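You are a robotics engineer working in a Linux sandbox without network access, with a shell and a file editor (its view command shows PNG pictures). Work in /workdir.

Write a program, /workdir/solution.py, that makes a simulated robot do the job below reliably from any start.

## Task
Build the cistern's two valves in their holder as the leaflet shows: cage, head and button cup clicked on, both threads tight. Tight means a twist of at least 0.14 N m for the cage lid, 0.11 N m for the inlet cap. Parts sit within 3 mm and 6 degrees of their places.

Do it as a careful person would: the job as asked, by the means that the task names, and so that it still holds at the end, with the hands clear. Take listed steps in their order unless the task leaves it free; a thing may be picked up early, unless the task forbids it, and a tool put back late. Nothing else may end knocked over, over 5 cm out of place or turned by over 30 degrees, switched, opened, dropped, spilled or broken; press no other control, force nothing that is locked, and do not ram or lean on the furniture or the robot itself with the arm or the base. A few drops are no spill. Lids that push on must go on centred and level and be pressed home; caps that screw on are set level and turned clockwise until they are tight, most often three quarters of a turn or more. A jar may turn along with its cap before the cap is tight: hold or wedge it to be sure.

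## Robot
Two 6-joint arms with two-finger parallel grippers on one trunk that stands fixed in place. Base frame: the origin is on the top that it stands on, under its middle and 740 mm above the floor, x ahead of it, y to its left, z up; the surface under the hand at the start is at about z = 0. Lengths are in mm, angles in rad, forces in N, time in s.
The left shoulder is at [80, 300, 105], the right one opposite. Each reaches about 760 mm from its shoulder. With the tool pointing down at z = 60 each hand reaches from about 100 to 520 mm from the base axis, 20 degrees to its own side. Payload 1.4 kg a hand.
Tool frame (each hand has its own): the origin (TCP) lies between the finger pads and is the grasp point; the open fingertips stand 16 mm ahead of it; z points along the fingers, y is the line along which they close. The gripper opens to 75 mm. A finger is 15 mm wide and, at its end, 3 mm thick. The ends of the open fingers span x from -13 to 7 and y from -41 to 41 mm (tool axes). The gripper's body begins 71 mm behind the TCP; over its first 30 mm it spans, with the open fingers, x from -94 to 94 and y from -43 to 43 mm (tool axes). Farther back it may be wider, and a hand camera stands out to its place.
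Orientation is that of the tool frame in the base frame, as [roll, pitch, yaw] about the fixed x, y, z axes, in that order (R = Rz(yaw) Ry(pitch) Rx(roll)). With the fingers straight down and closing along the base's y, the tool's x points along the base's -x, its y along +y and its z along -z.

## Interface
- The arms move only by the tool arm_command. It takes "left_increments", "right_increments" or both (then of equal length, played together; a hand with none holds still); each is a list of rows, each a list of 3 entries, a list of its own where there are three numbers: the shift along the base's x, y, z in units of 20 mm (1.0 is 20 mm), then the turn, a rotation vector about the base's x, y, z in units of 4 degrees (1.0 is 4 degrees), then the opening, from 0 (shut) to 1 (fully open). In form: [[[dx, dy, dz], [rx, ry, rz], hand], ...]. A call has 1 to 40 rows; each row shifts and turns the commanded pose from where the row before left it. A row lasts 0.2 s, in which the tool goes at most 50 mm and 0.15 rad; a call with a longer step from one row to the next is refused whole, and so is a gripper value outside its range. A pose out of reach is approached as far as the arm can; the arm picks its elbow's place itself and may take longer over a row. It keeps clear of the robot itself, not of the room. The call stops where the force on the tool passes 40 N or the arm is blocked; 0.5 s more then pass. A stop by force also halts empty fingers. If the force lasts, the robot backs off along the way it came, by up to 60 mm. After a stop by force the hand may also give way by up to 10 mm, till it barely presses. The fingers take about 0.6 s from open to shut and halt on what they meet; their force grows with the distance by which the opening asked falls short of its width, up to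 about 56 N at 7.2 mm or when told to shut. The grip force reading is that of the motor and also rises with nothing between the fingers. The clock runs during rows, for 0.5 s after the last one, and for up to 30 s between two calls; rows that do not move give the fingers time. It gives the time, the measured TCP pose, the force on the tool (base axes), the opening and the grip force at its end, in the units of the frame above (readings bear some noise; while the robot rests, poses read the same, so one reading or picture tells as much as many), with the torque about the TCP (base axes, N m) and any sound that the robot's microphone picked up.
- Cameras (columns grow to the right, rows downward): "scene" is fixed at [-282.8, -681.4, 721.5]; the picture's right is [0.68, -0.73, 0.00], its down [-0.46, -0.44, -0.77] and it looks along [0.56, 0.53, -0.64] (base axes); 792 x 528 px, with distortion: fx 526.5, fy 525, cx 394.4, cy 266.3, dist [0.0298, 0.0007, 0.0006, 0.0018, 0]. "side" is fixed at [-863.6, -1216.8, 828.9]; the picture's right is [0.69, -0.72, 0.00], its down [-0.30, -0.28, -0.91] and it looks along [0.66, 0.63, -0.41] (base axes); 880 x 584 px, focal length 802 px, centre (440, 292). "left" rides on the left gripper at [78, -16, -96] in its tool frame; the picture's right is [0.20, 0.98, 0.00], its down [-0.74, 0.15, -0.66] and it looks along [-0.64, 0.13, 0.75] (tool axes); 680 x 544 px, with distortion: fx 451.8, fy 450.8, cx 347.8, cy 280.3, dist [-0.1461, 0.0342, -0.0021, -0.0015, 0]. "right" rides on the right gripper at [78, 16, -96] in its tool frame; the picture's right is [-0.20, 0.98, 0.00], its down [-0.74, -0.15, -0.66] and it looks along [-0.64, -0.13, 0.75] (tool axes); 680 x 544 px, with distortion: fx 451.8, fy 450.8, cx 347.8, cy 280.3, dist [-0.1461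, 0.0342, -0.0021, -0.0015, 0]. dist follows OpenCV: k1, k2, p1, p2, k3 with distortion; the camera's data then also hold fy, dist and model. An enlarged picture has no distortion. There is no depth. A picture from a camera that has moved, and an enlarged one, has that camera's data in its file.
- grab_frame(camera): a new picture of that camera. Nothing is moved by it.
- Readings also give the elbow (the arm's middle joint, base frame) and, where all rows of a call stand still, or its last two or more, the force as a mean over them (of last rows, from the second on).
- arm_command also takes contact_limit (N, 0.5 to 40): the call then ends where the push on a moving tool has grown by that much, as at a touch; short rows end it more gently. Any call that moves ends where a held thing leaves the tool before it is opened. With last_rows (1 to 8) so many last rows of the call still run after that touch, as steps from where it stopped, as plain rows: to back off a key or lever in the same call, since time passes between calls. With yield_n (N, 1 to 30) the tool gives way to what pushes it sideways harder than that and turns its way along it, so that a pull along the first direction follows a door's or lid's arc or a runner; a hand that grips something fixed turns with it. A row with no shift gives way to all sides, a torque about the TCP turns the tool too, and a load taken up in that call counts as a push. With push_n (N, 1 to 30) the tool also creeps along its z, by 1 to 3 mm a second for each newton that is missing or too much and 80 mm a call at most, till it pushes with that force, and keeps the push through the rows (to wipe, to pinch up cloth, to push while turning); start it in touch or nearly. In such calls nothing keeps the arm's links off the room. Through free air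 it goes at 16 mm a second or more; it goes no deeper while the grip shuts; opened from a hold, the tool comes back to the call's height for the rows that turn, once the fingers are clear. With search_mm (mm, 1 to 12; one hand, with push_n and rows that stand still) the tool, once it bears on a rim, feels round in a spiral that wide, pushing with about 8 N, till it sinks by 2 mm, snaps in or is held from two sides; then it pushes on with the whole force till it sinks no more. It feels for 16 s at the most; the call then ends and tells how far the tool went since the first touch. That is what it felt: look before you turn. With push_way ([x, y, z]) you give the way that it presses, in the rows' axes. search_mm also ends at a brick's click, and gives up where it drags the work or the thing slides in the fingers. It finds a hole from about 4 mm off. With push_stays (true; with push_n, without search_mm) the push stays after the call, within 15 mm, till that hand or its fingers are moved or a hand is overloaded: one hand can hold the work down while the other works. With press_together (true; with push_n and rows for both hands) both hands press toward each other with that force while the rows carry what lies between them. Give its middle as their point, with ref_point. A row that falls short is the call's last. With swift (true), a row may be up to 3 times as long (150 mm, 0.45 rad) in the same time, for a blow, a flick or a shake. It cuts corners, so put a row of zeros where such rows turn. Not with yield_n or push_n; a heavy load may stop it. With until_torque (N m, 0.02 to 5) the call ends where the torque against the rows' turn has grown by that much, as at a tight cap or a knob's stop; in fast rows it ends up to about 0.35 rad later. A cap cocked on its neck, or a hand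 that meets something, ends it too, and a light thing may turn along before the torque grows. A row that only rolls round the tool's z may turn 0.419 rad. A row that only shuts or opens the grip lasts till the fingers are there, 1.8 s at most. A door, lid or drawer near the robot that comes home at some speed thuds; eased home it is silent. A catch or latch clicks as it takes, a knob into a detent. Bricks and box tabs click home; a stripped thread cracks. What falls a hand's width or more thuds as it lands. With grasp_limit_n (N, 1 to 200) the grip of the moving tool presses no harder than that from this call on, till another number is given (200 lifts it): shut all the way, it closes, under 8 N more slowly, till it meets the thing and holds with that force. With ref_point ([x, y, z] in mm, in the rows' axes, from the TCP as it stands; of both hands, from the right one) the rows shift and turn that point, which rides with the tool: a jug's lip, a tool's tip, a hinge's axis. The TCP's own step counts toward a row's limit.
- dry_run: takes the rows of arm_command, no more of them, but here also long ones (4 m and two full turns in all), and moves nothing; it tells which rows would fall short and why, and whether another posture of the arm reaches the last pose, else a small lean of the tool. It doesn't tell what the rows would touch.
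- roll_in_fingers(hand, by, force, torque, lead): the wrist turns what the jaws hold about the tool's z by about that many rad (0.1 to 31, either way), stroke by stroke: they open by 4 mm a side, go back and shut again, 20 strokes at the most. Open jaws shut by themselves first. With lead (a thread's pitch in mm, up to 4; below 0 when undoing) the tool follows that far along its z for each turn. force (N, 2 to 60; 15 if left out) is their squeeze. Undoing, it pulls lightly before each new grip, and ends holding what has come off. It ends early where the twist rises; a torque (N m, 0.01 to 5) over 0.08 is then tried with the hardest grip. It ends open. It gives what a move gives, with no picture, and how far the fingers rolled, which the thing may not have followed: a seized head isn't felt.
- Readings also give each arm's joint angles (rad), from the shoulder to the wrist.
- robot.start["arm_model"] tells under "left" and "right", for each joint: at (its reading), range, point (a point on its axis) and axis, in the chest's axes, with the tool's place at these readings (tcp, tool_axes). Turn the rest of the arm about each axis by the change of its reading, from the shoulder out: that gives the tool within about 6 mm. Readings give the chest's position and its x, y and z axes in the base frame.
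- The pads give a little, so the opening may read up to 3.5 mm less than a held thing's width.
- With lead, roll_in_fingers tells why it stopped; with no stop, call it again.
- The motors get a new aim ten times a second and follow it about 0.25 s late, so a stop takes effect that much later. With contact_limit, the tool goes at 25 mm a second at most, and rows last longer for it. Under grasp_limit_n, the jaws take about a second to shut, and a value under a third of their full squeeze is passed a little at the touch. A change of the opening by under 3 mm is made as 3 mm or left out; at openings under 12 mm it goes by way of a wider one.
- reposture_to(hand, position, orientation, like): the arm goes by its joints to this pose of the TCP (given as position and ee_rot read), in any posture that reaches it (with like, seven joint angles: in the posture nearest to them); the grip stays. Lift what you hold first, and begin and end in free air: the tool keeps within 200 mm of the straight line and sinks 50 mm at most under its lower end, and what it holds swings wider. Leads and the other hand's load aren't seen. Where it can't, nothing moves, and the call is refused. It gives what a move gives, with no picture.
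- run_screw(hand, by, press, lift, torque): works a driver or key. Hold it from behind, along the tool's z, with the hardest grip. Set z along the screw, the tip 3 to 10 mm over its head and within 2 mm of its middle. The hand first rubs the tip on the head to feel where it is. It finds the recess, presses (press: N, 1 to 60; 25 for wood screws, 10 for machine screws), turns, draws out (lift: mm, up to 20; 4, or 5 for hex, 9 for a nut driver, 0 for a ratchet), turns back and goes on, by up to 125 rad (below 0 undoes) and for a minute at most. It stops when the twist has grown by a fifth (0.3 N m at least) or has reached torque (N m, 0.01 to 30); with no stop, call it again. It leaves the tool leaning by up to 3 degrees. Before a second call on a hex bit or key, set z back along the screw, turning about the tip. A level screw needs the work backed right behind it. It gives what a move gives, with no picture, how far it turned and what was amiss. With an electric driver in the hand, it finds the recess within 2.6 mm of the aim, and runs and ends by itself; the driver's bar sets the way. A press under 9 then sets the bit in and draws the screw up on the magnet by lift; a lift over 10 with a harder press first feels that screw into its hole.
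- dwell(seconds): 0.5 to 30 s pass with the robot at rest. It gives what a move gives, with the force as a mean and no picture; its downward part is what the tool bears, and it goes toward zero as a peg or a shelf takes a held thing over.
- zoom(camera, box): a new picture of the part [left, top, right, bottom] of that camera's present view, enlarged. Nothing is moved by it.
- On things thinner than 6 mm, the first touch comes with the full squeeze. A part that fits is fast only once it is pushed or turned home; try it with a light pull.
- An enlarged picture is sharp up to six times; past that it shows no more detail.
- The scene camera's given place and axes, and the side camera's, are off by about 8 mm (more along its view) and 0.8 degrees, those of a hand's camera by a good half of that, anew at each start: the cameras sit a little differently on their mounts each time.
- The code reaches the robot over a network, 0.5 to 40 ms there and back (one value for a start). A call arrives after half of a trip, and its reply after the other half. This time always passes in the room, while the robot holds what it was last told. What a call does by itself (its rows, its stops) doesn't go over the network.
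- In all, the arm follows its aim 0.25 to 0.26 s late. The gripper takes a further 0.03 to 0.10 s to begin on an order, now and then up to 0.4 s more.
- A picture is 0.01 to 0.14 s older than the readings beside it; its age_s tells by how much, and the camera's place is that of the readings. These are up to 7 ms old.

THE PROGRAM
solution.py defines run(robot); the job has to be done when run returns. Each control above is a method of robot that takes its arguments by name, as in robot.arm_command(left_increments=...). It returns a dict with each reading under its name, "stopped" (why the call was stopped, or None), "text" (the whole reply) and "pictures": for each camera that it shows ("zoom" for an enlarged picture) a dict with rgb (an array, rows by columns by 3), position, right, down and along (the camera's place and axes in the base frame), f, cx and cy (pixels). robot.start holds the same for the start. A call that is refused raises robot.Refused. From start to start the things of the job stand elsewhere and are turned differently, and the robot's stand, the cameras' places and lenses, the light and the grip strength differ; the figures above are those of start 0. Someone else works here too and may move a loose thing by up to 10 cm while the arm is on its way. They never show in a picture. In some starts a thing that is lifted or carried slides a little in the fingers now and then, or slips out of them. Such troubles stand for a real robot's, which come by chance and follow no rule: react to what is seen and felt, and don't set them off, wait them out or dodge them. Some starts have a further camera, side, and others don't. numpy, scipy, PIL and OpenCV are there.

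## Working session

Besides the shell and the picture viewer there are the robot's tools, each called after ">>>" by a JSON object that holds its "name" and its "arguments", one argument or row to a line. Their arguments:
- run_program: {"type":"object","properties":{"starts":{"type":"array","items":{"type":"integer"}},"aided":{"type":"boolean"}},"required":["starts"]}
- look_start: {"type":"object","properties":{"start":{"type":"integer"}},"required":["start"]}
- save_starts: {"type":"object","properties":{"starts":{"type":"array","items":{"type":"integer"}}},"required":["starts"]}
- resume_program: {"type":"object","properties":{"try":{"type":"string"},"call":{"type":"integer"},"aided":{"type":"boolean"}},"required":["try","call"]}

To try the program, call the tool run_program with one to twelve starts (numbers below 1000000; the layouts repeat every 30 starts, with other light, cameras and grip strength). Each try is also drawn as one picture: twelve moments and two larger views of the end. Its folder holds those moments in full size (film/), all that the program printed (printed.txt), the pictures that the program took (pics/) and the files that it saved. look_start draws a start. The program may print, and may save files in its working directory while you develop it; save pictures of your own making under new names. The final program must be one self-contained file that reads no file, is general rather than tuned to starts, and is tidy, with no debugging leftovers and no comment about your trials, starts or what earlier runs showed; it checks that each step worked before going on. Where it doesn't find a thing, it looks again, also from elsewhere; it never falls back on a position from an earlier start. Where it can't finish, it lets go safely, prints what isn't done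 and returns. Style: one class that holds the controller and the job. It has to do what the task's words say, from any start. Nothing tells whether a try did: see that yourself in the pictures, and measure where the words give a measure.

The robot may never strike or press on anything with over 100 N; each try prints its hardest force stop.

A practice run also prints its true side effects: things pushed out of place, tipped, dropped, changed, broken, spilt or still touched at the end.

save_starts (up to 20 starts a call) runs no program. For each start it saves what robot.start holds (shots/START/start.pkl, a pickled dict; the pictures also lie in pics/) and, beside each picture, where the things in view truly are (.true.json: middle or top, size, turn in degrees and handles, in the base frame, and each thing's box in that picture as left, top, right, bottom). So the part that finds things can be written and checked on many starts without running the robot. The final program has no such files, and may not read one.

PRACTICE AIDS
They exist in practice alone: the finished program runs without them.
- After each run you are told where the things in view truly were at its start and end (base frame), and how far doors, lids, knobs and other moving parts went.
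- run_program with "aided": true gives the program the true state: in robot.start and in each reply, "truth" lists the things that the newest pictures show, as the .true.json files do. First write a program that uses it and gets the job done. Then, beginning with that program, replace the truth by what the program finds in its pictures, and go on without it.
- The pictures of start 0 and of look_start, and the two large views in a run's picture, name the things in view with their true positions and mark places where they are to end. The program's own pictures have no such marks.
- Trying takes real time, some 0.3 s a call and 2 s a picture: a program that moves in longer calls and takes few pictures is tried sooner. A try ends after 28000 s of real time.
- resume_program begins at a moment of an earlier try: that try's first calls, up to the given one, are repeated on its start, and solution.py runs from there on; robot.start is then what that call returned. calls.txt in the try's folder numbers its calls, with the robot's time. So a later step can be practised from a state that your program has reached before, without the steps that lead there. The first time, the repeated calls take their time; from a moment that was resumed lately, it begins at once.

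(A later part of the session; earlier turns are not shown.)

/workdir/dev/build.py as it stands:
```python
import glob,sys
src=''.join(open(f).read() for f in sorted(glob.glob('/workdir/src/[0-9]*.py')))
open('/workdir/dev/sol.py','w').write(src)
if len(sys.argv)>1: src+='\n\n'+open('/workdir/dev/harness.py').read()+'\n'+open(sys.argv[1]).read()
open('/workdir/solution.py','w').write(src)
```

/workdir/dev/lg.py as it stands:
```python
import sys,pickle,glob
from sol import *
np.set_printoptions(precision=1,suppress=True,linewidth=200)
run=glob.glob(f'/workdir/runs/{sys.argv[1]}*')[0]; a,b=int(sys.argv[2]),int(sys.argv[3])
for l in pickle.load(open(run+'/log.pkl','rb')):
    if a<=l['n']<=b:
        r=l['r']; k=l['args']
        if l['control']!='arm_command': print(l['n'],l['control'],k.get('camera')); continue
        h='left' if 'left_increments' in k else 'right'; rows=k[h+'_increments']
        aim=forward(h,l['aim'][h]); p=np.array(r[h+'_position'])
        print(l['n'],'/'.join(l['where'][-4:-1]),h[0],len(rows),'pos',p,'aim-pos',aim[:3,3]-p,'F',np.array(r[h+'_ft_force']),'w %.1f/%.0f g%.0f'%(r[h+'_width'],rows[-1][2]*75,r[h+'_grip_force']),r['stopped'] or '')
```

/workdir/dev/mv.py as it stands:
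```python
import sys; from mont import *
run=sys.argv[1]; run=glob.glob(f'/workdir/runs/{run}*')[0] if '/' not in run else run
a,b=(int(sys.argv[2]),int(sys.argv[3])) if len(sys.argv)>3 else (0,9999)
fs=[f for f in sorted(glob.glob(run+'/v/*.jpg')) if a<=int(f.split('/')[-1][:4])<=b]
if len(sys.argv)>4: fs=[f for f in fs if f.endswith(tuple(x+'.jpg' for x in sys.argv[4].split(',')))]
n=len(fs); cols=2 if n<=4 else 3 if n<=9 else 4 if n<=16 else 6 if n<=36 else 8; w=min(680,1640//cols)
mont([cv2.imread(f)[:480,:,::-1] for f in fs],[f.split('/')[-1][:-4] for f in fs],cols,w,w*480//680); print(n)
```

```bash
cd /workdir; cat src/6_plan.py src/7_act.py; cat dev/harness.py dev/e_res.py dev/e_job.py dev/res.sh
```

```text
    # ------------------------------------------------------------ choosing holds

    def place_of(self, name):
        """Where the part belongs, by what it goes on."""
        step = STEPS[name]
        return self.known[step.on].pose @ shift(0, step.y, step.seat)

    def strain(self, hand, tools, opening, room, wanted=True, force=0):
        """How awkward each of the wanted tool poses is: infinite where it is out of reach or touches something."""
        q = true_joints(hand, tools, self.errors[hand])
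        margin = joint_margin(q)
        if force:
            margin = np.minimum(margin, joint_margin(q + bend(hand, q, (0, 0, -force))) + .05)
        cost, ok = np.full(margin.shape, np.inf), (margin > .06) & wanted
        if ok.any():
            gap = self.gap(hand, q[ok], np.broadcast_to(opening, ok.shape)[ok], room, weighted=True)
            cost[ok] = np.where(gap > .6, 4 * np.exp(-abs(gap) / 1.2) + 4 * np.exp(-margin[ok] / .15), np.inf)
        return cost

    def taking(self, hand, name, pose):
        """The cost of each hold on the part at that pose, and the opening to come with."""
        kinds, room = grasps(name), pack(self.scenery(name) + solids_of(name, pose))
        tools = pose @ kinds.tools
        wide, narrow = (np.minimum(kinds.width + extra, FULL_OPENING) for extra in (24, 13))
        level = abs(tools[..., 2, 1]) < .55
        first = self.strain(hand, tools, wide, room, level)
        second = self.strain(hand, tools, narrow, room, level & (first > 1.2)) + .8
        return np.minimum(first, second) + 4 * tools[..., 2, 1] ** 2, np.where(first < second, wide, narrow)

    def placing(self, hand, name, rest, tools, width):
        """The cost of each hold for setting the part on its place or down at a rest, and how far above that the
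        fingers must let go of it."""
        step, place = STEPS[name], self.place_of(name) if rest is None else rest
        rise, joint = (step.entry - step.seat, step.joint) if rest is None else (10, 'laid')
        room, tools = pack(self.scenery(name) + solids_of(name, place)), place @ tools
        above = self.strain(hand, shift(0, 0, rise + ABOVE) @ tools, width, room, abs(tools[..., 2, 1]) < .55)
        cost, drops = np.full(above.shape, np.inf), np.zeros(above.shape)
        for drop in {'laid': (0, 2.5), 'slid': (0, 3, *range(10, int(rise) - 25, 10))}.get(joint, (0,)):
            extra = .4 * (drop > 0) + drop / 40
            this = self.strain(hand, shift(0, 0, drop) @ tools, np.minimum(width + RELEASE, FULL_OPENING), room,
                               np.isfinite(above) & (cost > extra + .5), 25 * (joint == 'click')) + extra
            drops[this < cost], cost = drop, np.minimum(cost, this)
        if joint == 'thread':
            cost += 2 - clockwise_room(np.isfinite(cost)) / 4
        return cost + above + 4 * tools[..., 2, 1] ** 2, drops

    def way_out(self, hand, tool, opening, room):
        """The cost of the best straight way between a tool pose and a clear one nearby, and that pose."""
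        back, up = -tool[:3, 2], np.array([0, 0, 1])
        ways = unit(np.array([back, back + up, up, back * (1, 1, .2)]))
        tools = shift(ways[:, None] * np.array([[5], [11], [19], [29], [41], [55]])) @ tool
        cost = self.strain(hand, tools, opening, room).max(1) + (0, .1, .3, .3)
        gap = self.gap(hand, true_joints(hand, tools[:, -1], self.errors[hand]), np.full(4, opening), room)
        cost += np.maximum(14 - gap, 0) / 5
        return cost.min(), tools[cost.argmin(), -1]

    def free_rests(self, name):
        """Poses at clear spots of the table where the part can be put down to be taken anew."""
        thing, spots = self.known[name], np.mgrid[130:560:20, -520:521:20, 60:61].reshape(3, -1).T.astype(float)
        spots = spots[self.on_table(spots)]
        room = pack(self.scenery(name))
        upright = name != 'inlet riser'
        states = ['upright'] * upright + ['lying'] * int(thing.pose[2, 2] < .7 and 'lying' in rests(name))
        found = []
        for state in states:
            poses = shift(spots * (1, 1, 0))[:, None] @ turn('z', SPINS[::3] if state == 'lying' else [0]) @ rests(name)[state]
            poses = poses.reshape(-1, 4, 4)
            balls = part_spheres(name)[::3]
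            middles = apply(poses, balls[:, :3])
            middles[..., 2] = np.maximum(middles[..., 2], 12)
            gap = sphere_gaps(middles, balls[:, 3], room, 70, table=False).min(1)
            cost = np.where(gap > 22, (70 - gap) / 15, np.inf) + norm(poses[:, :2, 3] - (330, 0)) / 150
            for _ in range(8 if state == 'upright' else 14):
                if np.isfinite(cost.min()):
                    found.append(poses[cost.argmin()])
                    cost += 2 * np.exp(-(norm(poses[:, :3, 3] - found[-1][:3, 3]) / 110) ** 2) + 2 * (
                        state == 'lying') * (poses[:, :3, 2] @ found[-1][:3, 2] > .9)
        return found

    def plan(self, name, boldness):
        """The hand and hold to take a part with, and the rest to take it to if no hold serves both where it is and
        where it belongs. Boldness mixes chance into the choice."""
        kinds, pose = grasps(name), self.known[name].pose
        first, openings = map(np.array, zip(*(self.taking(hand, name, pose) for hand in HANDS)))
        first += kinds.cost[:, None] + self.rng.uniform(0, boldness, first.shape)
        last = np.array([self.placing(hand, name, None, kinds.tools, kinds.width)[0] for hand in HANDS])
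        turns = np.min([np.roll(last, k, -1) for k in range(0, len(SPINS), 6 if name in PEGS else 1)], 0)
        costs, stops = [first + turns], [None]
        if costs[0].min() > 5:
            stops += self.free_rests(name)
            there = [np.array([self.taking(hand, name, rest)[0].min(1) for hand in HANDS]) for rest in stops[1:]]
            onward = [(cost + kinds.cost + last.min(2)).min() for cost in there]
            for cost, direct in zip(there, onward):
                further = min((cost + kinds.cost + other).min() + beyond for other, beyond in zip(there, onward))
                costs.append(first + cost[..., None] + min(direct, further + 4) + 2.5)
        costs, best = np.array(costs), None
        room, lifted = pack(self.scenery()), pack(self.scenery(name))
        for index in np.argsort(costs, axis=None)[:120]:
            stop, side, kind, spin = index = np.unravel_index(index, costs.shape)
            if not np.isfinite(costs[index]) or best and costs[index] > best.cost - .3:
                break
            hand, hold, opening = HANDS[side], kinds.tools[kind, spin], openings[side, kind, spin]
            cost, standoff = self.way_out(hand, pose @ hold, opening, room)
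            cost += self.strain(hand, shift(0, 0, [12, 25, LIFT]) @ pose @ hold, kinds.width[kind, 0], lifted).max()
            if costs[index] + cost / 2 < (best.cost if best else np.inf):
                best = SimpleNamespace(cost=costs[index] + cost / 2, hand=hand, hold=hold, opening=opening,
                                       width=kinds.width[kind, 0], standoff=standoff, rest=stops[stop])
        if not best:
            raise Setback('no hand can take it')
        return best

    def plan_release(self, rest):
        """The held part's pose when it is let go, with its best spin, and the tool's way out from there."""
        held, name = self.held, self.held.name
        place = self.place_of(name) if rest is None else rest
        spins = SPINS[::6] if name in PEGS and rest is None else SPINS
        if rest is not None and rest[2, 2] < .7:
            spins = spins + np.arctan2(held.grip[1, 0], held.grip[1, 1])
        tools = turn('z', spins) @ inverse(held.grip)
        costs, drops = self.placing(held.hand, name, rest, tools, np.array(held.width))
        costs += travel_distance(true_joints(held.hand, place @ tools, self.errors[held.hand]), self.posture(held.hand)) / 1500
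        room, opening, best = pack(self.scenery() + solids_of(name, place)), min(held.width + RELEASE, FULL_OPENING), None
        for i in np.argsort(costs)[:min(6, np.isfinite(costs).sum())]:
            cost, _ = self.way_out(held.hand, shift(0, 0, drops[i]) @ place @ tools[i], opening, room)
            if costs[i] + cost / 2 < (best[0] if best else np.inf):
                best = costs[i] + cost / 2, place @ turn('z', spins[i]), drops[i]
        if not best:
            raise Setback('it cannot be set down with this hold')
        return best[1:]


    # ------------------------------------------------------------ handling

    def pick(self, name, plan):
        hand, thing = plan.hand, self.known[name]
        planned, step = thing.pose, STEPS[name]
        place = self.place_of(name) @ shift(0, 0, step.entry - step.seat) if plan.rest is None else plan.rest
        outward = np.arctan2(*(place[:2, 3] - ARM_BASE[hand][:2])[::-1])
        later = shift(place[:3, 3] + (0, 0, 30)) @ leaning(outward, .7)
        self.make_way(hand, [later, plan.standoff, planned @ plan.hold], place[:3, 3])
        self.travel(hand, true_joints(hand, plan.standoff, self.errors[hand]), plan.opening)
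        for within in (2.5, 1.):
            fit = self.observe(hand).fits.get(name)
            if self.known.get(name) is not thing or norm(change(planned, thing.pose)[3:]) > 12:
                raise Setback('it is no longer where it was')
            if within > 2 and fit and quality(fit) < TRACKED:
                self.forget(name)
                raise Setback('it does not look as expected')
            self.glide(hand, unspun(thing.pose, planned) @ plan.hold)
            self.settle(hand, unspun(thing.pose, planned) @ plan.hold, within)
        self.set_opening(hand, 0, grasp_limit_n=step.force)
        self.trace('gripped', self.width(hand), self.reading[hand + '_grip_force'])
        if not -5 < self.width(hand) - plan.width < 3:
            self.let_go(hand, plan.opening)
            self.forget(name)
            raise Setback('the fingers missed it')
        grip = inverse(self.tool(hand)) @ self.known.pop(name).pose
        middle = apply(grip, (0, 0, apply(inverse(grip), pad_point(name))[2]))
        centred = middle * (1, 0, 1) + inverse(plan.hold)[:3, 3] * (0, 1, 0)
        level = twist([*np.cross(grip[:3, 2], unit(grip[:3, 2] * (1, 0, 1))), 0, 0, 0])
        self.held = SimpleNamespace(name=name, hand=hand, width=plan.width,
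                                    grip=shift(centred) @ level @ shift(-middle) @ grip)
        self.glide(hand, shift(0, 0, LIFT) @ self.tool(hand))
        self.measure_held()

    def let_go(self, hand, opening):
        """Opens the fingers and draws the hand back."""
        self.set_opening(hand, opening)
        self.held = None
        self.glide(hand, self.way_out(hand, self.tool(hand), opening, self.room(hand))[1])

    def height_on(self, place):
        """How high the held part is above a place."""
        return (inverse(place) @ self.held_pose())[2, 3]

    def carry_to(self, pose, within=None, pace=.4):
        """Moves the held part in a straight line, and settles it there if a tolerance is given."""
        hand, tool = self.held.hand, pose @ inverse(self.held.grip)
        self.glide(hand, tool, pace)
        if within:
            self.settle(hand, tool, within, self.held.grip[:3, 3])

    def bear_on(self, place, force, moves=np.eye(4)[None], pace=.3):
        """Presses the held part down on its place, as high as it now stands, while it makes those moves."""
        poses = place @ shift(0, 0, self.height_on(place)) @ moves
        self.press(self.held.hand, poses @ inverse(self.held.grip), force, self.held.grip[:3, 3], pace)

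    def put_down(self, rest):
        name, hand = self.held.name, self.held.hand
        place, drop = self.plan_release(rest)
        self.travel(hand, true_joints(hand, shift(0, 0, 10 + ABOVE) @ place @ inverse(self.held.grip), self.errors[hand]))
        self.measure_held()
        self.carry_to(shift(0, 0, 6 + drop) @ place, 1.5)
        self.carry_to(shift(0, 0, drop - 2) @ place, pace=.15)
        self.known[name] = self.add_thing(name, place, STANDING if place[2, 2] > .99 else LOOSE)
        self.let_go(hand, min(self.held.width + RELEASE + 6, FULL_OPENING))
        self.observe(hand)

    def loosen_stack(self, name):
        """The parts under this one have some play and may have moved; they are measured afresh."""
        for below in self.built:
            thing = self.known[below]
            if norm(thing.pose[:2, 3] - self.place_of(name)[:2, 3]) < 60:
                self.known[below] = self.add_thing(below, thing.pose, SETTLED)

    def line_up(self, spin, height):
        """Brings the held part over its place until the pictures show it there; gives the place."""
        name = self.held.name
        for _ in range(3):
            self.carry_to(self.place_of(name) @ spin @ shift(0, 0, height), .9)
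            part = self.measure_held(apply(self.place_of(name), (0, 0, height + 5))).pose
            off = change(np.eye(4), inverse(self.place_of(name) @ spin) @ part)
            if norm(off[3:5]) < 1.1 and norm(off[:3]) < .025:
                break
        return self.place_of(name) @ spin

    def feel(self, place, radius):
        """Rubs the held part lightly once round on what it bears on, so that it finds its way in."""
        angles = np.linspace(0, 2 * np.pi, 9) + radius
        rock = turn('z', .012 * radius * np.sin(2 * angles) * (self.held.name in PEGS))
        self.bear_on(place, 2.5, np.r_[shift(radius * np.cos(angles), radius * np.sin(angles), 0) @ rock, [np.eye(4)]], 1)
        self.trace('  feel', radius, self.height_on(place))

    def lower(self, place, rim, goal, near):
        """Lowers the held part past the rim of its place to the goal, or until it stops near that."""
        radius = 2
        while (height := self.height_on(place)) > goal + .7:
            stride = 5 if abs(height - rim) < 6 else 15
            self.carry_to(place @ shift(0, 0, max(height - stride, goal - 2)), pace=.15)
            self.trace('  lower', self.height_on(place))
            if self.height_on(place) > height - 1.5:
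                if self.height_on(place) < goal + near:
                    break
                if radius > 7:
                    return False
                self.feel(place, radius)
                radius += 1
        return True

    def click_on(self, place):
        """Presses ever harder until the part clicks."""
        for force in range(6, 35, 4):
            self.bear_on(place, force)
            self.trace('  press', force, self.height_on(place), np.array(self.reading[self.held.hand + '_ft_force']))
            if 'click' in self.reading['text']:
                break
        self.bear_on(place, 2)

    def insert(self):
        name, hand, step = self.held.name, self.held.hand, STEPS[self.held.name]
        rise = step.entry - step.seat
        rim = PEG_LENGTH if step.joint == 'peg' else rise
        place, drop = self.plan_release(None)
        spin = inverse(self.place_of(name)) @ place
        tools = [shift(0, 0, z) @ place @ inverse(self.held.grip) for z in (rim + 3, drop, rise + ABOVE)]
        self.make_way(hand, tools, apply(place, (0, 0, rim + 3)), shape(name).radius)
        self.travel(hand, true_joints(hand, tools[-1], self.errors[hand]))
        for _ in range(3):
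            self.loosen_stack(name)
            self.measure_held(apply(place, (0, 0, rise + 10)))
            place = self.line_up(spin, rise + 4)
            if rim < rise:
                place = self.line_up(spin, rim + 4)
            if self.lower(place, rim, drop, {'click': 7, 'thread': 14}.get(step.joint, 3.5)):
                break
            self.carry_to(place @ shift(0, 0, rise + 8))
        else:
            raise Setback('it does not go on')
        if name in GASKETS:
            for radius in (2, 3, 4):
                self.feel(place, radius)
        elif step.joint == 'peg':
            self.bear_on(place, 10)
            self.bear_on(place, 2)
        elif step.joint == 'click':
            self.click_on(place)
        elif step.joint == 'thread':
            self.screw_on(place)
        if not drop:
            self.bear_on(place, 0)
        self.trace('down', self.height_on(place), drop)
        self.loosen_stack(name)
        self.known[name] = self.add_thing(name, self.place_of(name) @ spin, BUILT_IN)
        self.built.append(name)
        self.let_go(hand, min(self.held.width + RELEASE, FULL_OPENING))
        self.check(name, hand)

    def screw_on(self, place):
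        self.checkpoint('thread ' + self.held.name)
        raise Setback('threads')

    def check(self, name, hand):
        thing = self.known[name]
        self.observe(hand)
        self.watch(other_hand(hand), apply(thing.pose, shape(name).middle))
        self.trace('check', thing.hits, thing.quality, change(np.eye(4), unspun(inverse(self.place_of(name)) @ thing.pose, np.eye(4))))

    # ------------------------------------------------------------ the job

    def leave_start(self):
        for hand in HANDS:
            self.observe(hand)
            x, y, z = self.tool(hand)[:3, 3]
            self.glide(hand, shift(x - 10, y, z + 35) @ leaning(0, .15), 1)
            self.glide(hand, shift(x - 40, y, z + 125) @ leaning(0, .6), 1)

    def build_in(self, name):
        for attempt in range(8):
            try:
                if name not in self.known:
                    self.survey([name], 30)
                plan = self.plan(name, .01 + attempt * .3)
                self.trace('plan', name, plan)
                self.pick(name, plan)
                if plan.rest is None:
                    return self.insert()
                self.put_down(plan.rest)
            except Setback as setback:
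                self.trace('SETBACK', name, setback)
                if self.held:
                    raise
        raise Setback(name)
import pickle, time, os, sys, traceback
np.set_printoptions(precision=2, suppress=True, linewidth=220)
def fmt(x):
    if isinstance(x,SimpleNamespace) and hasattr(x,'hold'):
        return 'cost %.1f %s h%.0f t%.0f open %.0f rest %s'%(x.cost,x.hand,(x.hold@shift(1,0,10))[2,3],np.degrees(np.arctan2(-x.hold[2,0],-x.hold[2,2])),x.opening,None if x.rest is None else (x.rest[:2,3].round(),x.rest[:3,2].round(1)))
    if isinstance(x,(float,np.floating)): return '%.2f'%x
    if isinstance(x,np.ndarray) and x.shape==(6,): return 'deg%s mm%s'%(np.degrees(x[:3]).round(1),x[3:].round(1))
    if isinstance(x,np.ndarray): return str(x.round(1))
    return str(x)
class Dev(ValveBuilder):
    def __init__(s,robot,state=None):
        s.n=0; s.log=[]; s.f=open('out.txt','w'); os.makedirs('v',exist_ok=True); s.t0=time.process_time(); s.pending=[]
        if state:
            s.__dict__.update(pickle.load(open(state,'rb'))); s.robot=SimpleNamespace(start={**robot.start,'pictures':s.pics0},**{k:getattr(robot,k) for k in('arm_command','grab_frame','zoom','dwell','dry_run')})
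        else: super().__init__(robot); s.pics0={h:robot.start['pictures'][h] for h in HANDS}
    def checkpoint(s,tag):
        s.flush(); pickle.dump({k:v for k,v in s.__dict__.items() if k not in('robot','f','log','t0','pending','reading')}|{'reading':{k:v for k,v in s.reading.items() if k!='pictures'}},open('ck_%s.pkl'%tag.replace(' ','_'),'wb')); s.trace('CHECKPOINT',tag,'t%.0f c%.0f'%(s.reading['t'],time.process_time()-s.t0))
        pickle.dump(s.log,open('log.pkl','wb'))
    def trace(s,*a): print(s.n,*map(fmt,a),file=s.f,flush=True)
    def call(s,control,**k):
        if control=='arm_command': s.flush()
        r=super().call(control,**k); s.n+=1
        s.log.append(dict(n=s.n,control=control,args=k,aim={h:s.aim[h].copy() for h in HANDS},lead={h:s.lead[h].copy() for h in HANDS},where=[f.name for f in traceback.extract_stack()[-6:-1]],r={a:b for a,b in r.items() if a not in('pictures','truth')}))
        extra=[l for l in r['text'].split('\n') if not l.startswith(('t:','left_','right_','chest','right joints','left joints'))]
        if control=='arm_command' and extra: s.trace('TEXT',' | '.join(extra)[:300])
        return r
    def take_view(s,hand,around=None):
        v=super().take_view(hand,around); v.n=s.n; v.tag=hand[0]+('z' if around is not None else ''); s.pending.append(v); return v
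    def flush(s):
        for v in s.pending:
            im=np.uint8(np.clip(v.image,0,255)); txt=[]
            for n,f in getattr(v,'fits',{}).items():
                if not f: continue
                q=quality(f); col=(255,0,255) if q>=TRACKED else (255,255,0)
                for x,y in f.uv[::2]: cv2.circle(im,(int(x*16),int(y*16)),10,col,-1,cv2.LINE_AA,4)
                cv2.putText(im,'%s %.2f'%(n.split()[-1],q),tuple(np.int32(f.uv.mean(0))),0,.6,col,2); txt.append('%s %.2f'%(n,q))
            cv2.imwrite('v/%04d%s.jpg'%(v.n,v.tag),im[:,:,::-1],[1,85])
        s.pending=[]
    def measure_held(s,watch=None):
        g=s.held.grip; t=super().measure_held(watch); n=s.held.name
        qs=['%s %.2f'%(v.tag,quality(v.fits[n]) if v.fits.get(n) else -1) for v in s.pending[-2:]]
        d=change(g,s.held.grip); o=change(np.eye(4),inverse(s.place_of(n))@t.pose@turn('z',-np.arctan2(*(inverse(s.place_of(n))@t.pose)[[1,0],0])))
        s.trace(' held',*qs,'dg %.1fd %.1f'%(np.degrees(norm(d[:3])),norm(d[3:])),'off %.1fd %.1f %.1f %.1f'%(np.degrees(norm(o[:2])),*o[3:]) if watch is not None else '')
        return t
    def forget(s,name): s.trace('forget',name); super().forget(name)
    def report(s):
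        s.trace('known','; '.join('%s %d %.2f %s'%(n.split()[-1],t.hits,t.quality,apply(t.pose,shape(n).middle).round().astype(int)) for n,t in s.known.items()),'MISSING',s.missing(),'leaflet',s.leaflet and (s.leaflet.place[:2,3],np.degrees(s.leaflet.place[1,0]).round()))
def guarded(b,f):
    try: f()
    except Exception as e: b.trace(repr(e) if isinstance(e,Setback) else traceback.format_exc()[-700:]); print(repr(e)[:100])
    b.flush(); pickle.dump(b.log,open('log.pkl','wb'))
def run(robot):
    b=Dev(robot,STATE)
    def job():
        for name in list(STEPS)[:N]:
            if name not in b.built: b.build_in(name); b.checkpoint(name)
    guarded(b,job)
N=13
def run(robot):
    b=Dev(robot)
    def job():
        b.leave_start(); b.survey(b.missing(),26); b.report(); b.checkpoint('survey')
        for name in list(STEPS)[:N]:
            b.build_in(name); b.checkpoint(name)
    guarded(b,job)
#!/bin/bash
# res.sh RUN TAG [tail]: build for resuming at that checkpoint
cd /workdir/dev; d=$(ls -d /workdir/runs/$1* | head -1); python build.py ${3:-e_res.py}; echo "STATE='$d/ck_$2.pkl'" >> /workdir/solution.py; grep "CHECKPOINT ${2//_/ }" $d/out.txt; basename $d
```

```bash
cd /workdir/dev; export OMP_NUM_THREADS=1; ./res.sh 011 survey; tail -8 /workdir/solution.py
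```

```text
20 t34 c6 CHECKPOINT survey
011_start0
def run(robot):
    b=Dev(robot,STATE)
    def job():
        for name in list(STEPS)[:N]:
            if name not in b.built: b.build_in(name); b.checkpoint(name)
    guarded(b,job)
N=13
STATE='/workdir/runs/011_start0/ck_survey.pkl'
```

View /workdir/start0/pics/000_scene.png

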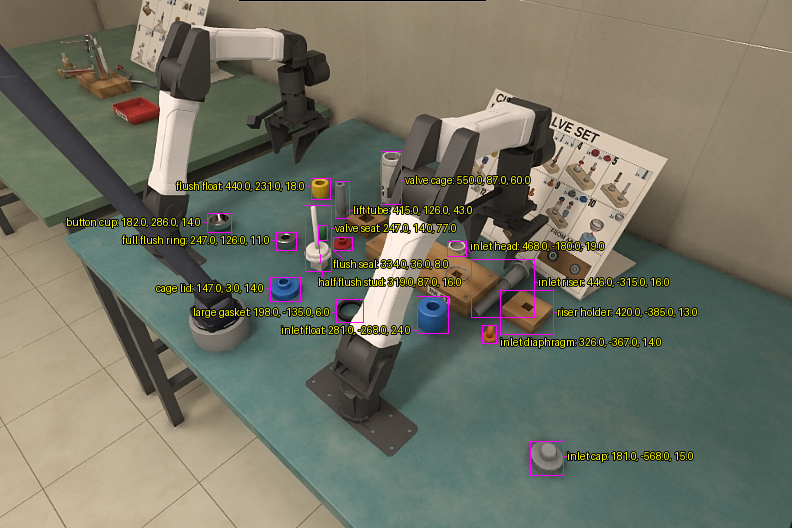

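>>> {"name": "resume_program", "arguments": {
  "try": "011_start0",
  "call": 20
}}

```text
start 0: the program ran to its end; ended at 116 s after 71 calls; force stops 0; side effects: cv riser is still touched; picture: runs/016_start0/film.png
truly, at the start (base frame, mm): large gasket middle [198.0, -135.0, 6.0], turned -62.0 degrees; valve seat middle [247.0, 14.0, 77.0], turned 14.0 degrees; flush seal middle [334.0, 36.0, 8.0], turned -93.0 degrees; lift tube middle [415.0, 126.0, 43.0], turned 67.0 degrees; flush float middle [440.0, 231.0, 18.0], turned -125.0 degrees; full flush ring middle [247.0, 126.0, 11.0], turned -36.0 degrees; half flush stud middle [319.0, 87.0, 16.0], turned 14.0 degrees; inlet riser middle [446.0, -315.0, 16.0], turned 94.0 degrees; inlet float middle [281.0, -268.0, 24.0], turned -86.0 degrees; inlet diaphragm middle [326.0, -367.0, 14.0], turned 156.0 degrees; valve cage middle [550.0, 87.0, 60.0], turned -113.0 degrees; cage lid middle [147.0, 3.0, 14.0], turned -155.0 degrees; button cup middle [182.0, 286.0, 14.0], turned 56.0 degrees; inlet head middle [468.0, -180.0, 19.0], turned 122.0 degrees; inlet cap middle [181.0, -568.0, 15.0], turned 107.0 degrees; riser holder middle [420.0, -385.0, 13.0], turned -90.0 degrees
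truly, at the end (base frame, mm): large gasket middle [390.0, -105.0, 46.0], turned -12.0 degrees; valve seat middle [247.0, 14.0, 77.0], turned 14.0 degrees; flush seal middle [334.0, 36.0, 8.0], turned -93.0 degrees; lift tube middle [415.0, 126.0, 43.0], turned 67.0 degrees; flush float middle [440.0, 231.0, 18.0], turned -125.0 degrees; full flush ring middle [247.0, 126.0, 11.0], turned -36.0 degrees; half flush stud middle [319.0, 87.0, 16.0], turned 14.0 degrees; small gasket middle [391.0, -241.0, 46.0], turned 112.0 degrees; inlet riser middle [445.0, -316.0, 59.0], turned 93.0 degrees; height ring middle [278.0, -131.0, 7.0], turned 122.0 degrees; inlet float middle [281.0, -268.0, 24.0], turned -86.0 degrees; inlet diaphragm middle [326.0, -367.0, 14.0], turned 156.0 degrees; valve cage middle [550.0, 87.0, 60.0], turned -113.0 degrees; cage lid middle [147.0, 3.0, 14.0], turned -155.0 degrees; button cup middle [182.0, 286.0, 14.0], turned 56.0 degrees; inlet head middle [468.0, -180.0, 19.0], turned 122.0 degrees
Setback('the place to go to is taken')
```

```bash
cd /workdir; cut -c1-200 runs/016_start0/out.txt | head -80
```

```text
20 plan large gasket cost 0.5 right h11 t25 open 31 rest None
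29 gripped 7.00 25.30
31  held r 0.63 dg 2.7d 5.2 
34  held r 0.63 lz 0.72 dg 0.6d 3.0 off 0.5d -0.2 -0.5 29.6
40  held r 0.52 lz 0.69 dg 0.6d 0.5 off 0.7d -0.6 -0.6 6.1
41   lower 1.54
42   lower 1.23
43   feel 2 0.77
44   feel 3 -0.14
45   feel 4 0.03
46 down 0.41 0.00
50 check 2 0.60 deg[-0.7 -0.5 -0. ] mm[0.2 0.3 1.3]
50 CHECKPOINT large gasket t71 c3
50 plan small gasket cost 1.4 right h10 t25 open 32 rest None
58 gripped 7.80 11.50
60  held r 0.59 dg 0.8d 4.1 
63  held r 0.63 lz 0.72 dg 0.4d 1.7 off 0.6d -0.5 0.3 28.5
68  held r 0.63 lz 0.64 dg 0.3d 0.1 off 0.4d 0.0 0.1 6.5
69   lower 2.75
70   lower 1.76
71   feel 2 1.93
72   feel 3 1.80
73   feel 4 1.77
74 down 2.37 0.00
78 check 0 0 deg[0. 0. 0.] mm[ 0. -0. -0.]
78 CHECKPOINT small gasket t102 c6
78 plan inlet riser cost 6.7 right h71 t-75 open 51 rest (array([ 218., -208.]), array([-0.7,  0.7, -0.1]))
89 gripped 25.00 38.00
91  held r 0.79 dg 1.0d 1.9 
91 SETBACK inlet riser the place to go to is taken
91 Setback('the place to go to is taken')
```

```bash
cd /workdir/dev; export OMP_NUM_THREADS=1; ls ../runs/016_start0/v | tr '\n' ' '; python mv.py 016 62 78; cat cr.py | head -30
```

```text
0023l.jpg 0025r.jpg 0027r.jpg 0031r.jpg 0033r.jpg 0034lz.jpg 0039r.jpg 0040lz.jpg 0049r.jpg 0050lz.jpg 0052r.jpg 0054r.jpg 0060r.jpg 0062r.jpg 0063lz.jpg 0067r.jpg 0068lz.jpg 0077r.jpg 0078lz.jpg 0081l.jpg 0083r.jpg 0085r.jpg 0091r.jpg 6
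# cr.py RUN cols size n:x,y,half[,gain] ... crops of overlay (n) or raw (Rn) pictures
import sys
from replay import *
R=Replay(sys.argv[1]); ims=[]; S=int(sys.argv[3])
for a in sys.argv[4:]:
    n,_,c=a.partition(':'); x,y,h,*g=map(float,c.split(',')) if c else (340,250,250)
    im=pic(R.byn[int(n[1:])]['file'])['rgb'] if n[0]=='R' else cv2.imread(glob.glob(R.dir+'/v/%04d*'%int(n))[0])[:,:,::-1]
    k=S/2/h; im=cv2.warpAffine(np.ascontiguousarray(im),np.float32([[k,0,S/2-k*x],[0,k,S/2-k*y]]),(S,S),flags=cv2.INTER_CUBIC)
    ims.append(np.uint8(255*(im/255)**(1/g[0])) if g else im)
mont(ims,[a.split(':')[0] for a in sys.argv[4:]],int(sys.argv[2]),S)
```

View /workdir/pics/m1.png

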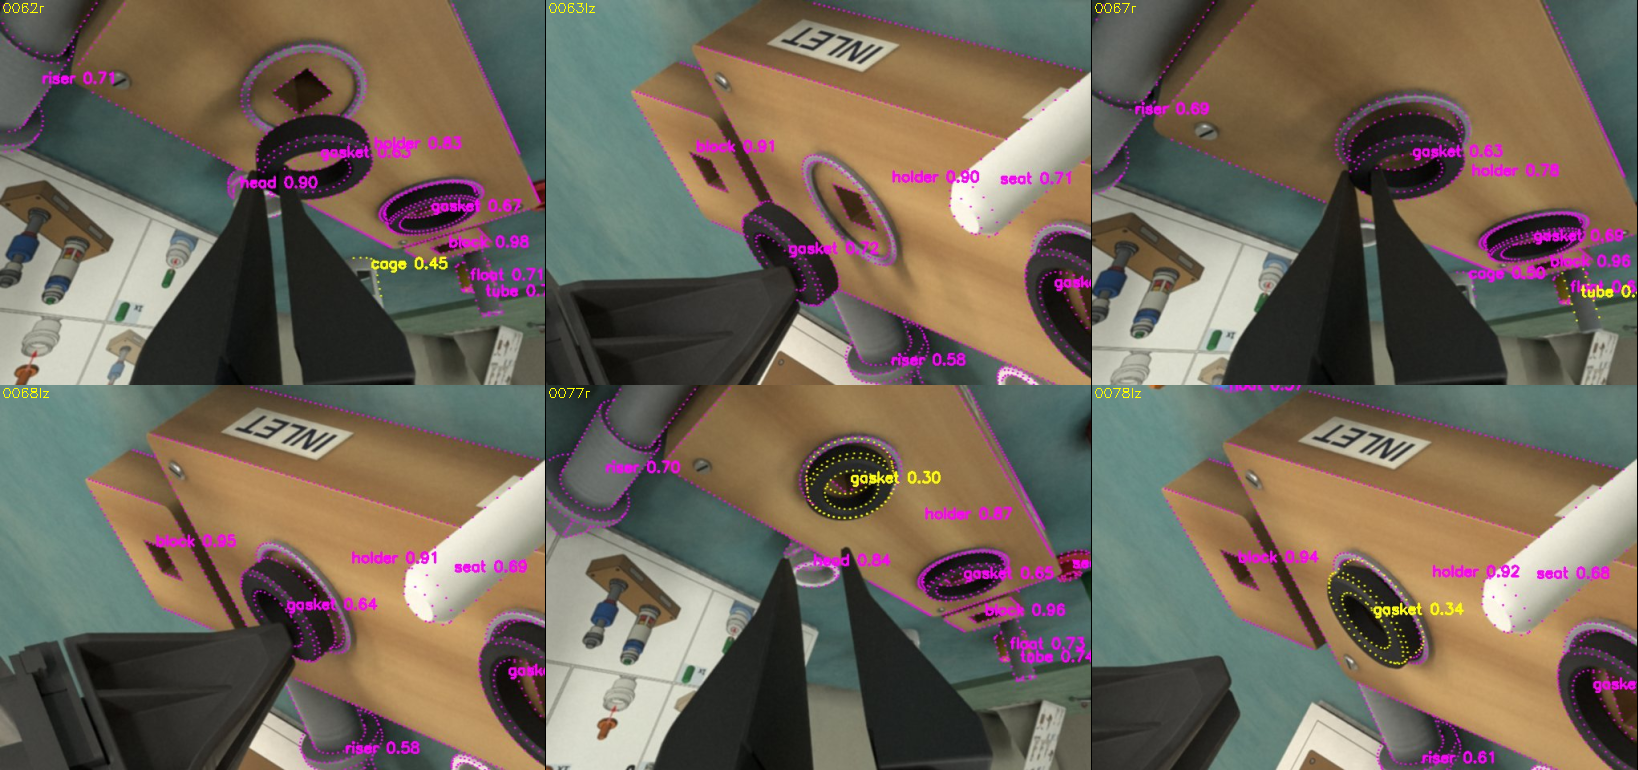

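```bash
cd /workdir/dev; export OMP_NUM_THREADS=1; python cr.py 016 3 520 R77:380,120,90,1.6 R78:360,300,110,1.6 R68:260,280,110,1.6 77:380,120,90 78:360,300,110 68:260,280,110; python lg.py 016 68 76 | cut -c1-220
```

```text
68 zoom left
69 lower/carry_to/glide r 1 pos [ 403.7 -251.7   71.1] aim-pos [-0.8  0.2 -2. ] F [-1.2  0.1  0.2] w 7.8/0 g12 
70 lower/carry_to/glide r 1 pos [ 403.8 -251.6   70.1] aim-pos [-1.1  0.6 -4.4] F [-3.1  0.3  0.9] w 7.8/0 g12 
71 feel/bear_on/press r 10 pos [ 403.6 -251.4   70.1] aim-pos [-5.6 -2.2 -5.9] F [ 0.2 -0.1  2.6] w 7.8/0 g12 
72 feel/bear_on/press r 10 pos [ 403.5 -250.6   70.1] aim-pos [-5.5 -3.  -5.7] F [-0.9 -0.1  1.5] w 7.8/0 g11 
73 feel/bear_on/press r 10 pos [ 403.5 -251.    70.1] aim-pos [-5.5 -2.6 -5.8] F [-1.9  0.2  1.8] w 7.8/0 g11 
74 insert/bear_on/press r 1 pos [ 403.5 -249.7   70.7] aim-pos [-0.3 -1.7  0.2] F [ 2.9 -0.1  0.5] w 7.8/0 g12 
75 insert/let_go/set_opening r 2 pos [ 403.7 -251.    70.7] aim-pos [-0.5 -0.4  0.2] F [-0.1  0.8  0.1] w 18.8/19 g0 
76 insert/let_go/glide r 5 pos [ 390.8 -270.8  119.8] aim-pos [ 1.3 -1.7  3.2] F [-3.3  0.7 -2.6] w 18.8/19 g0 
```

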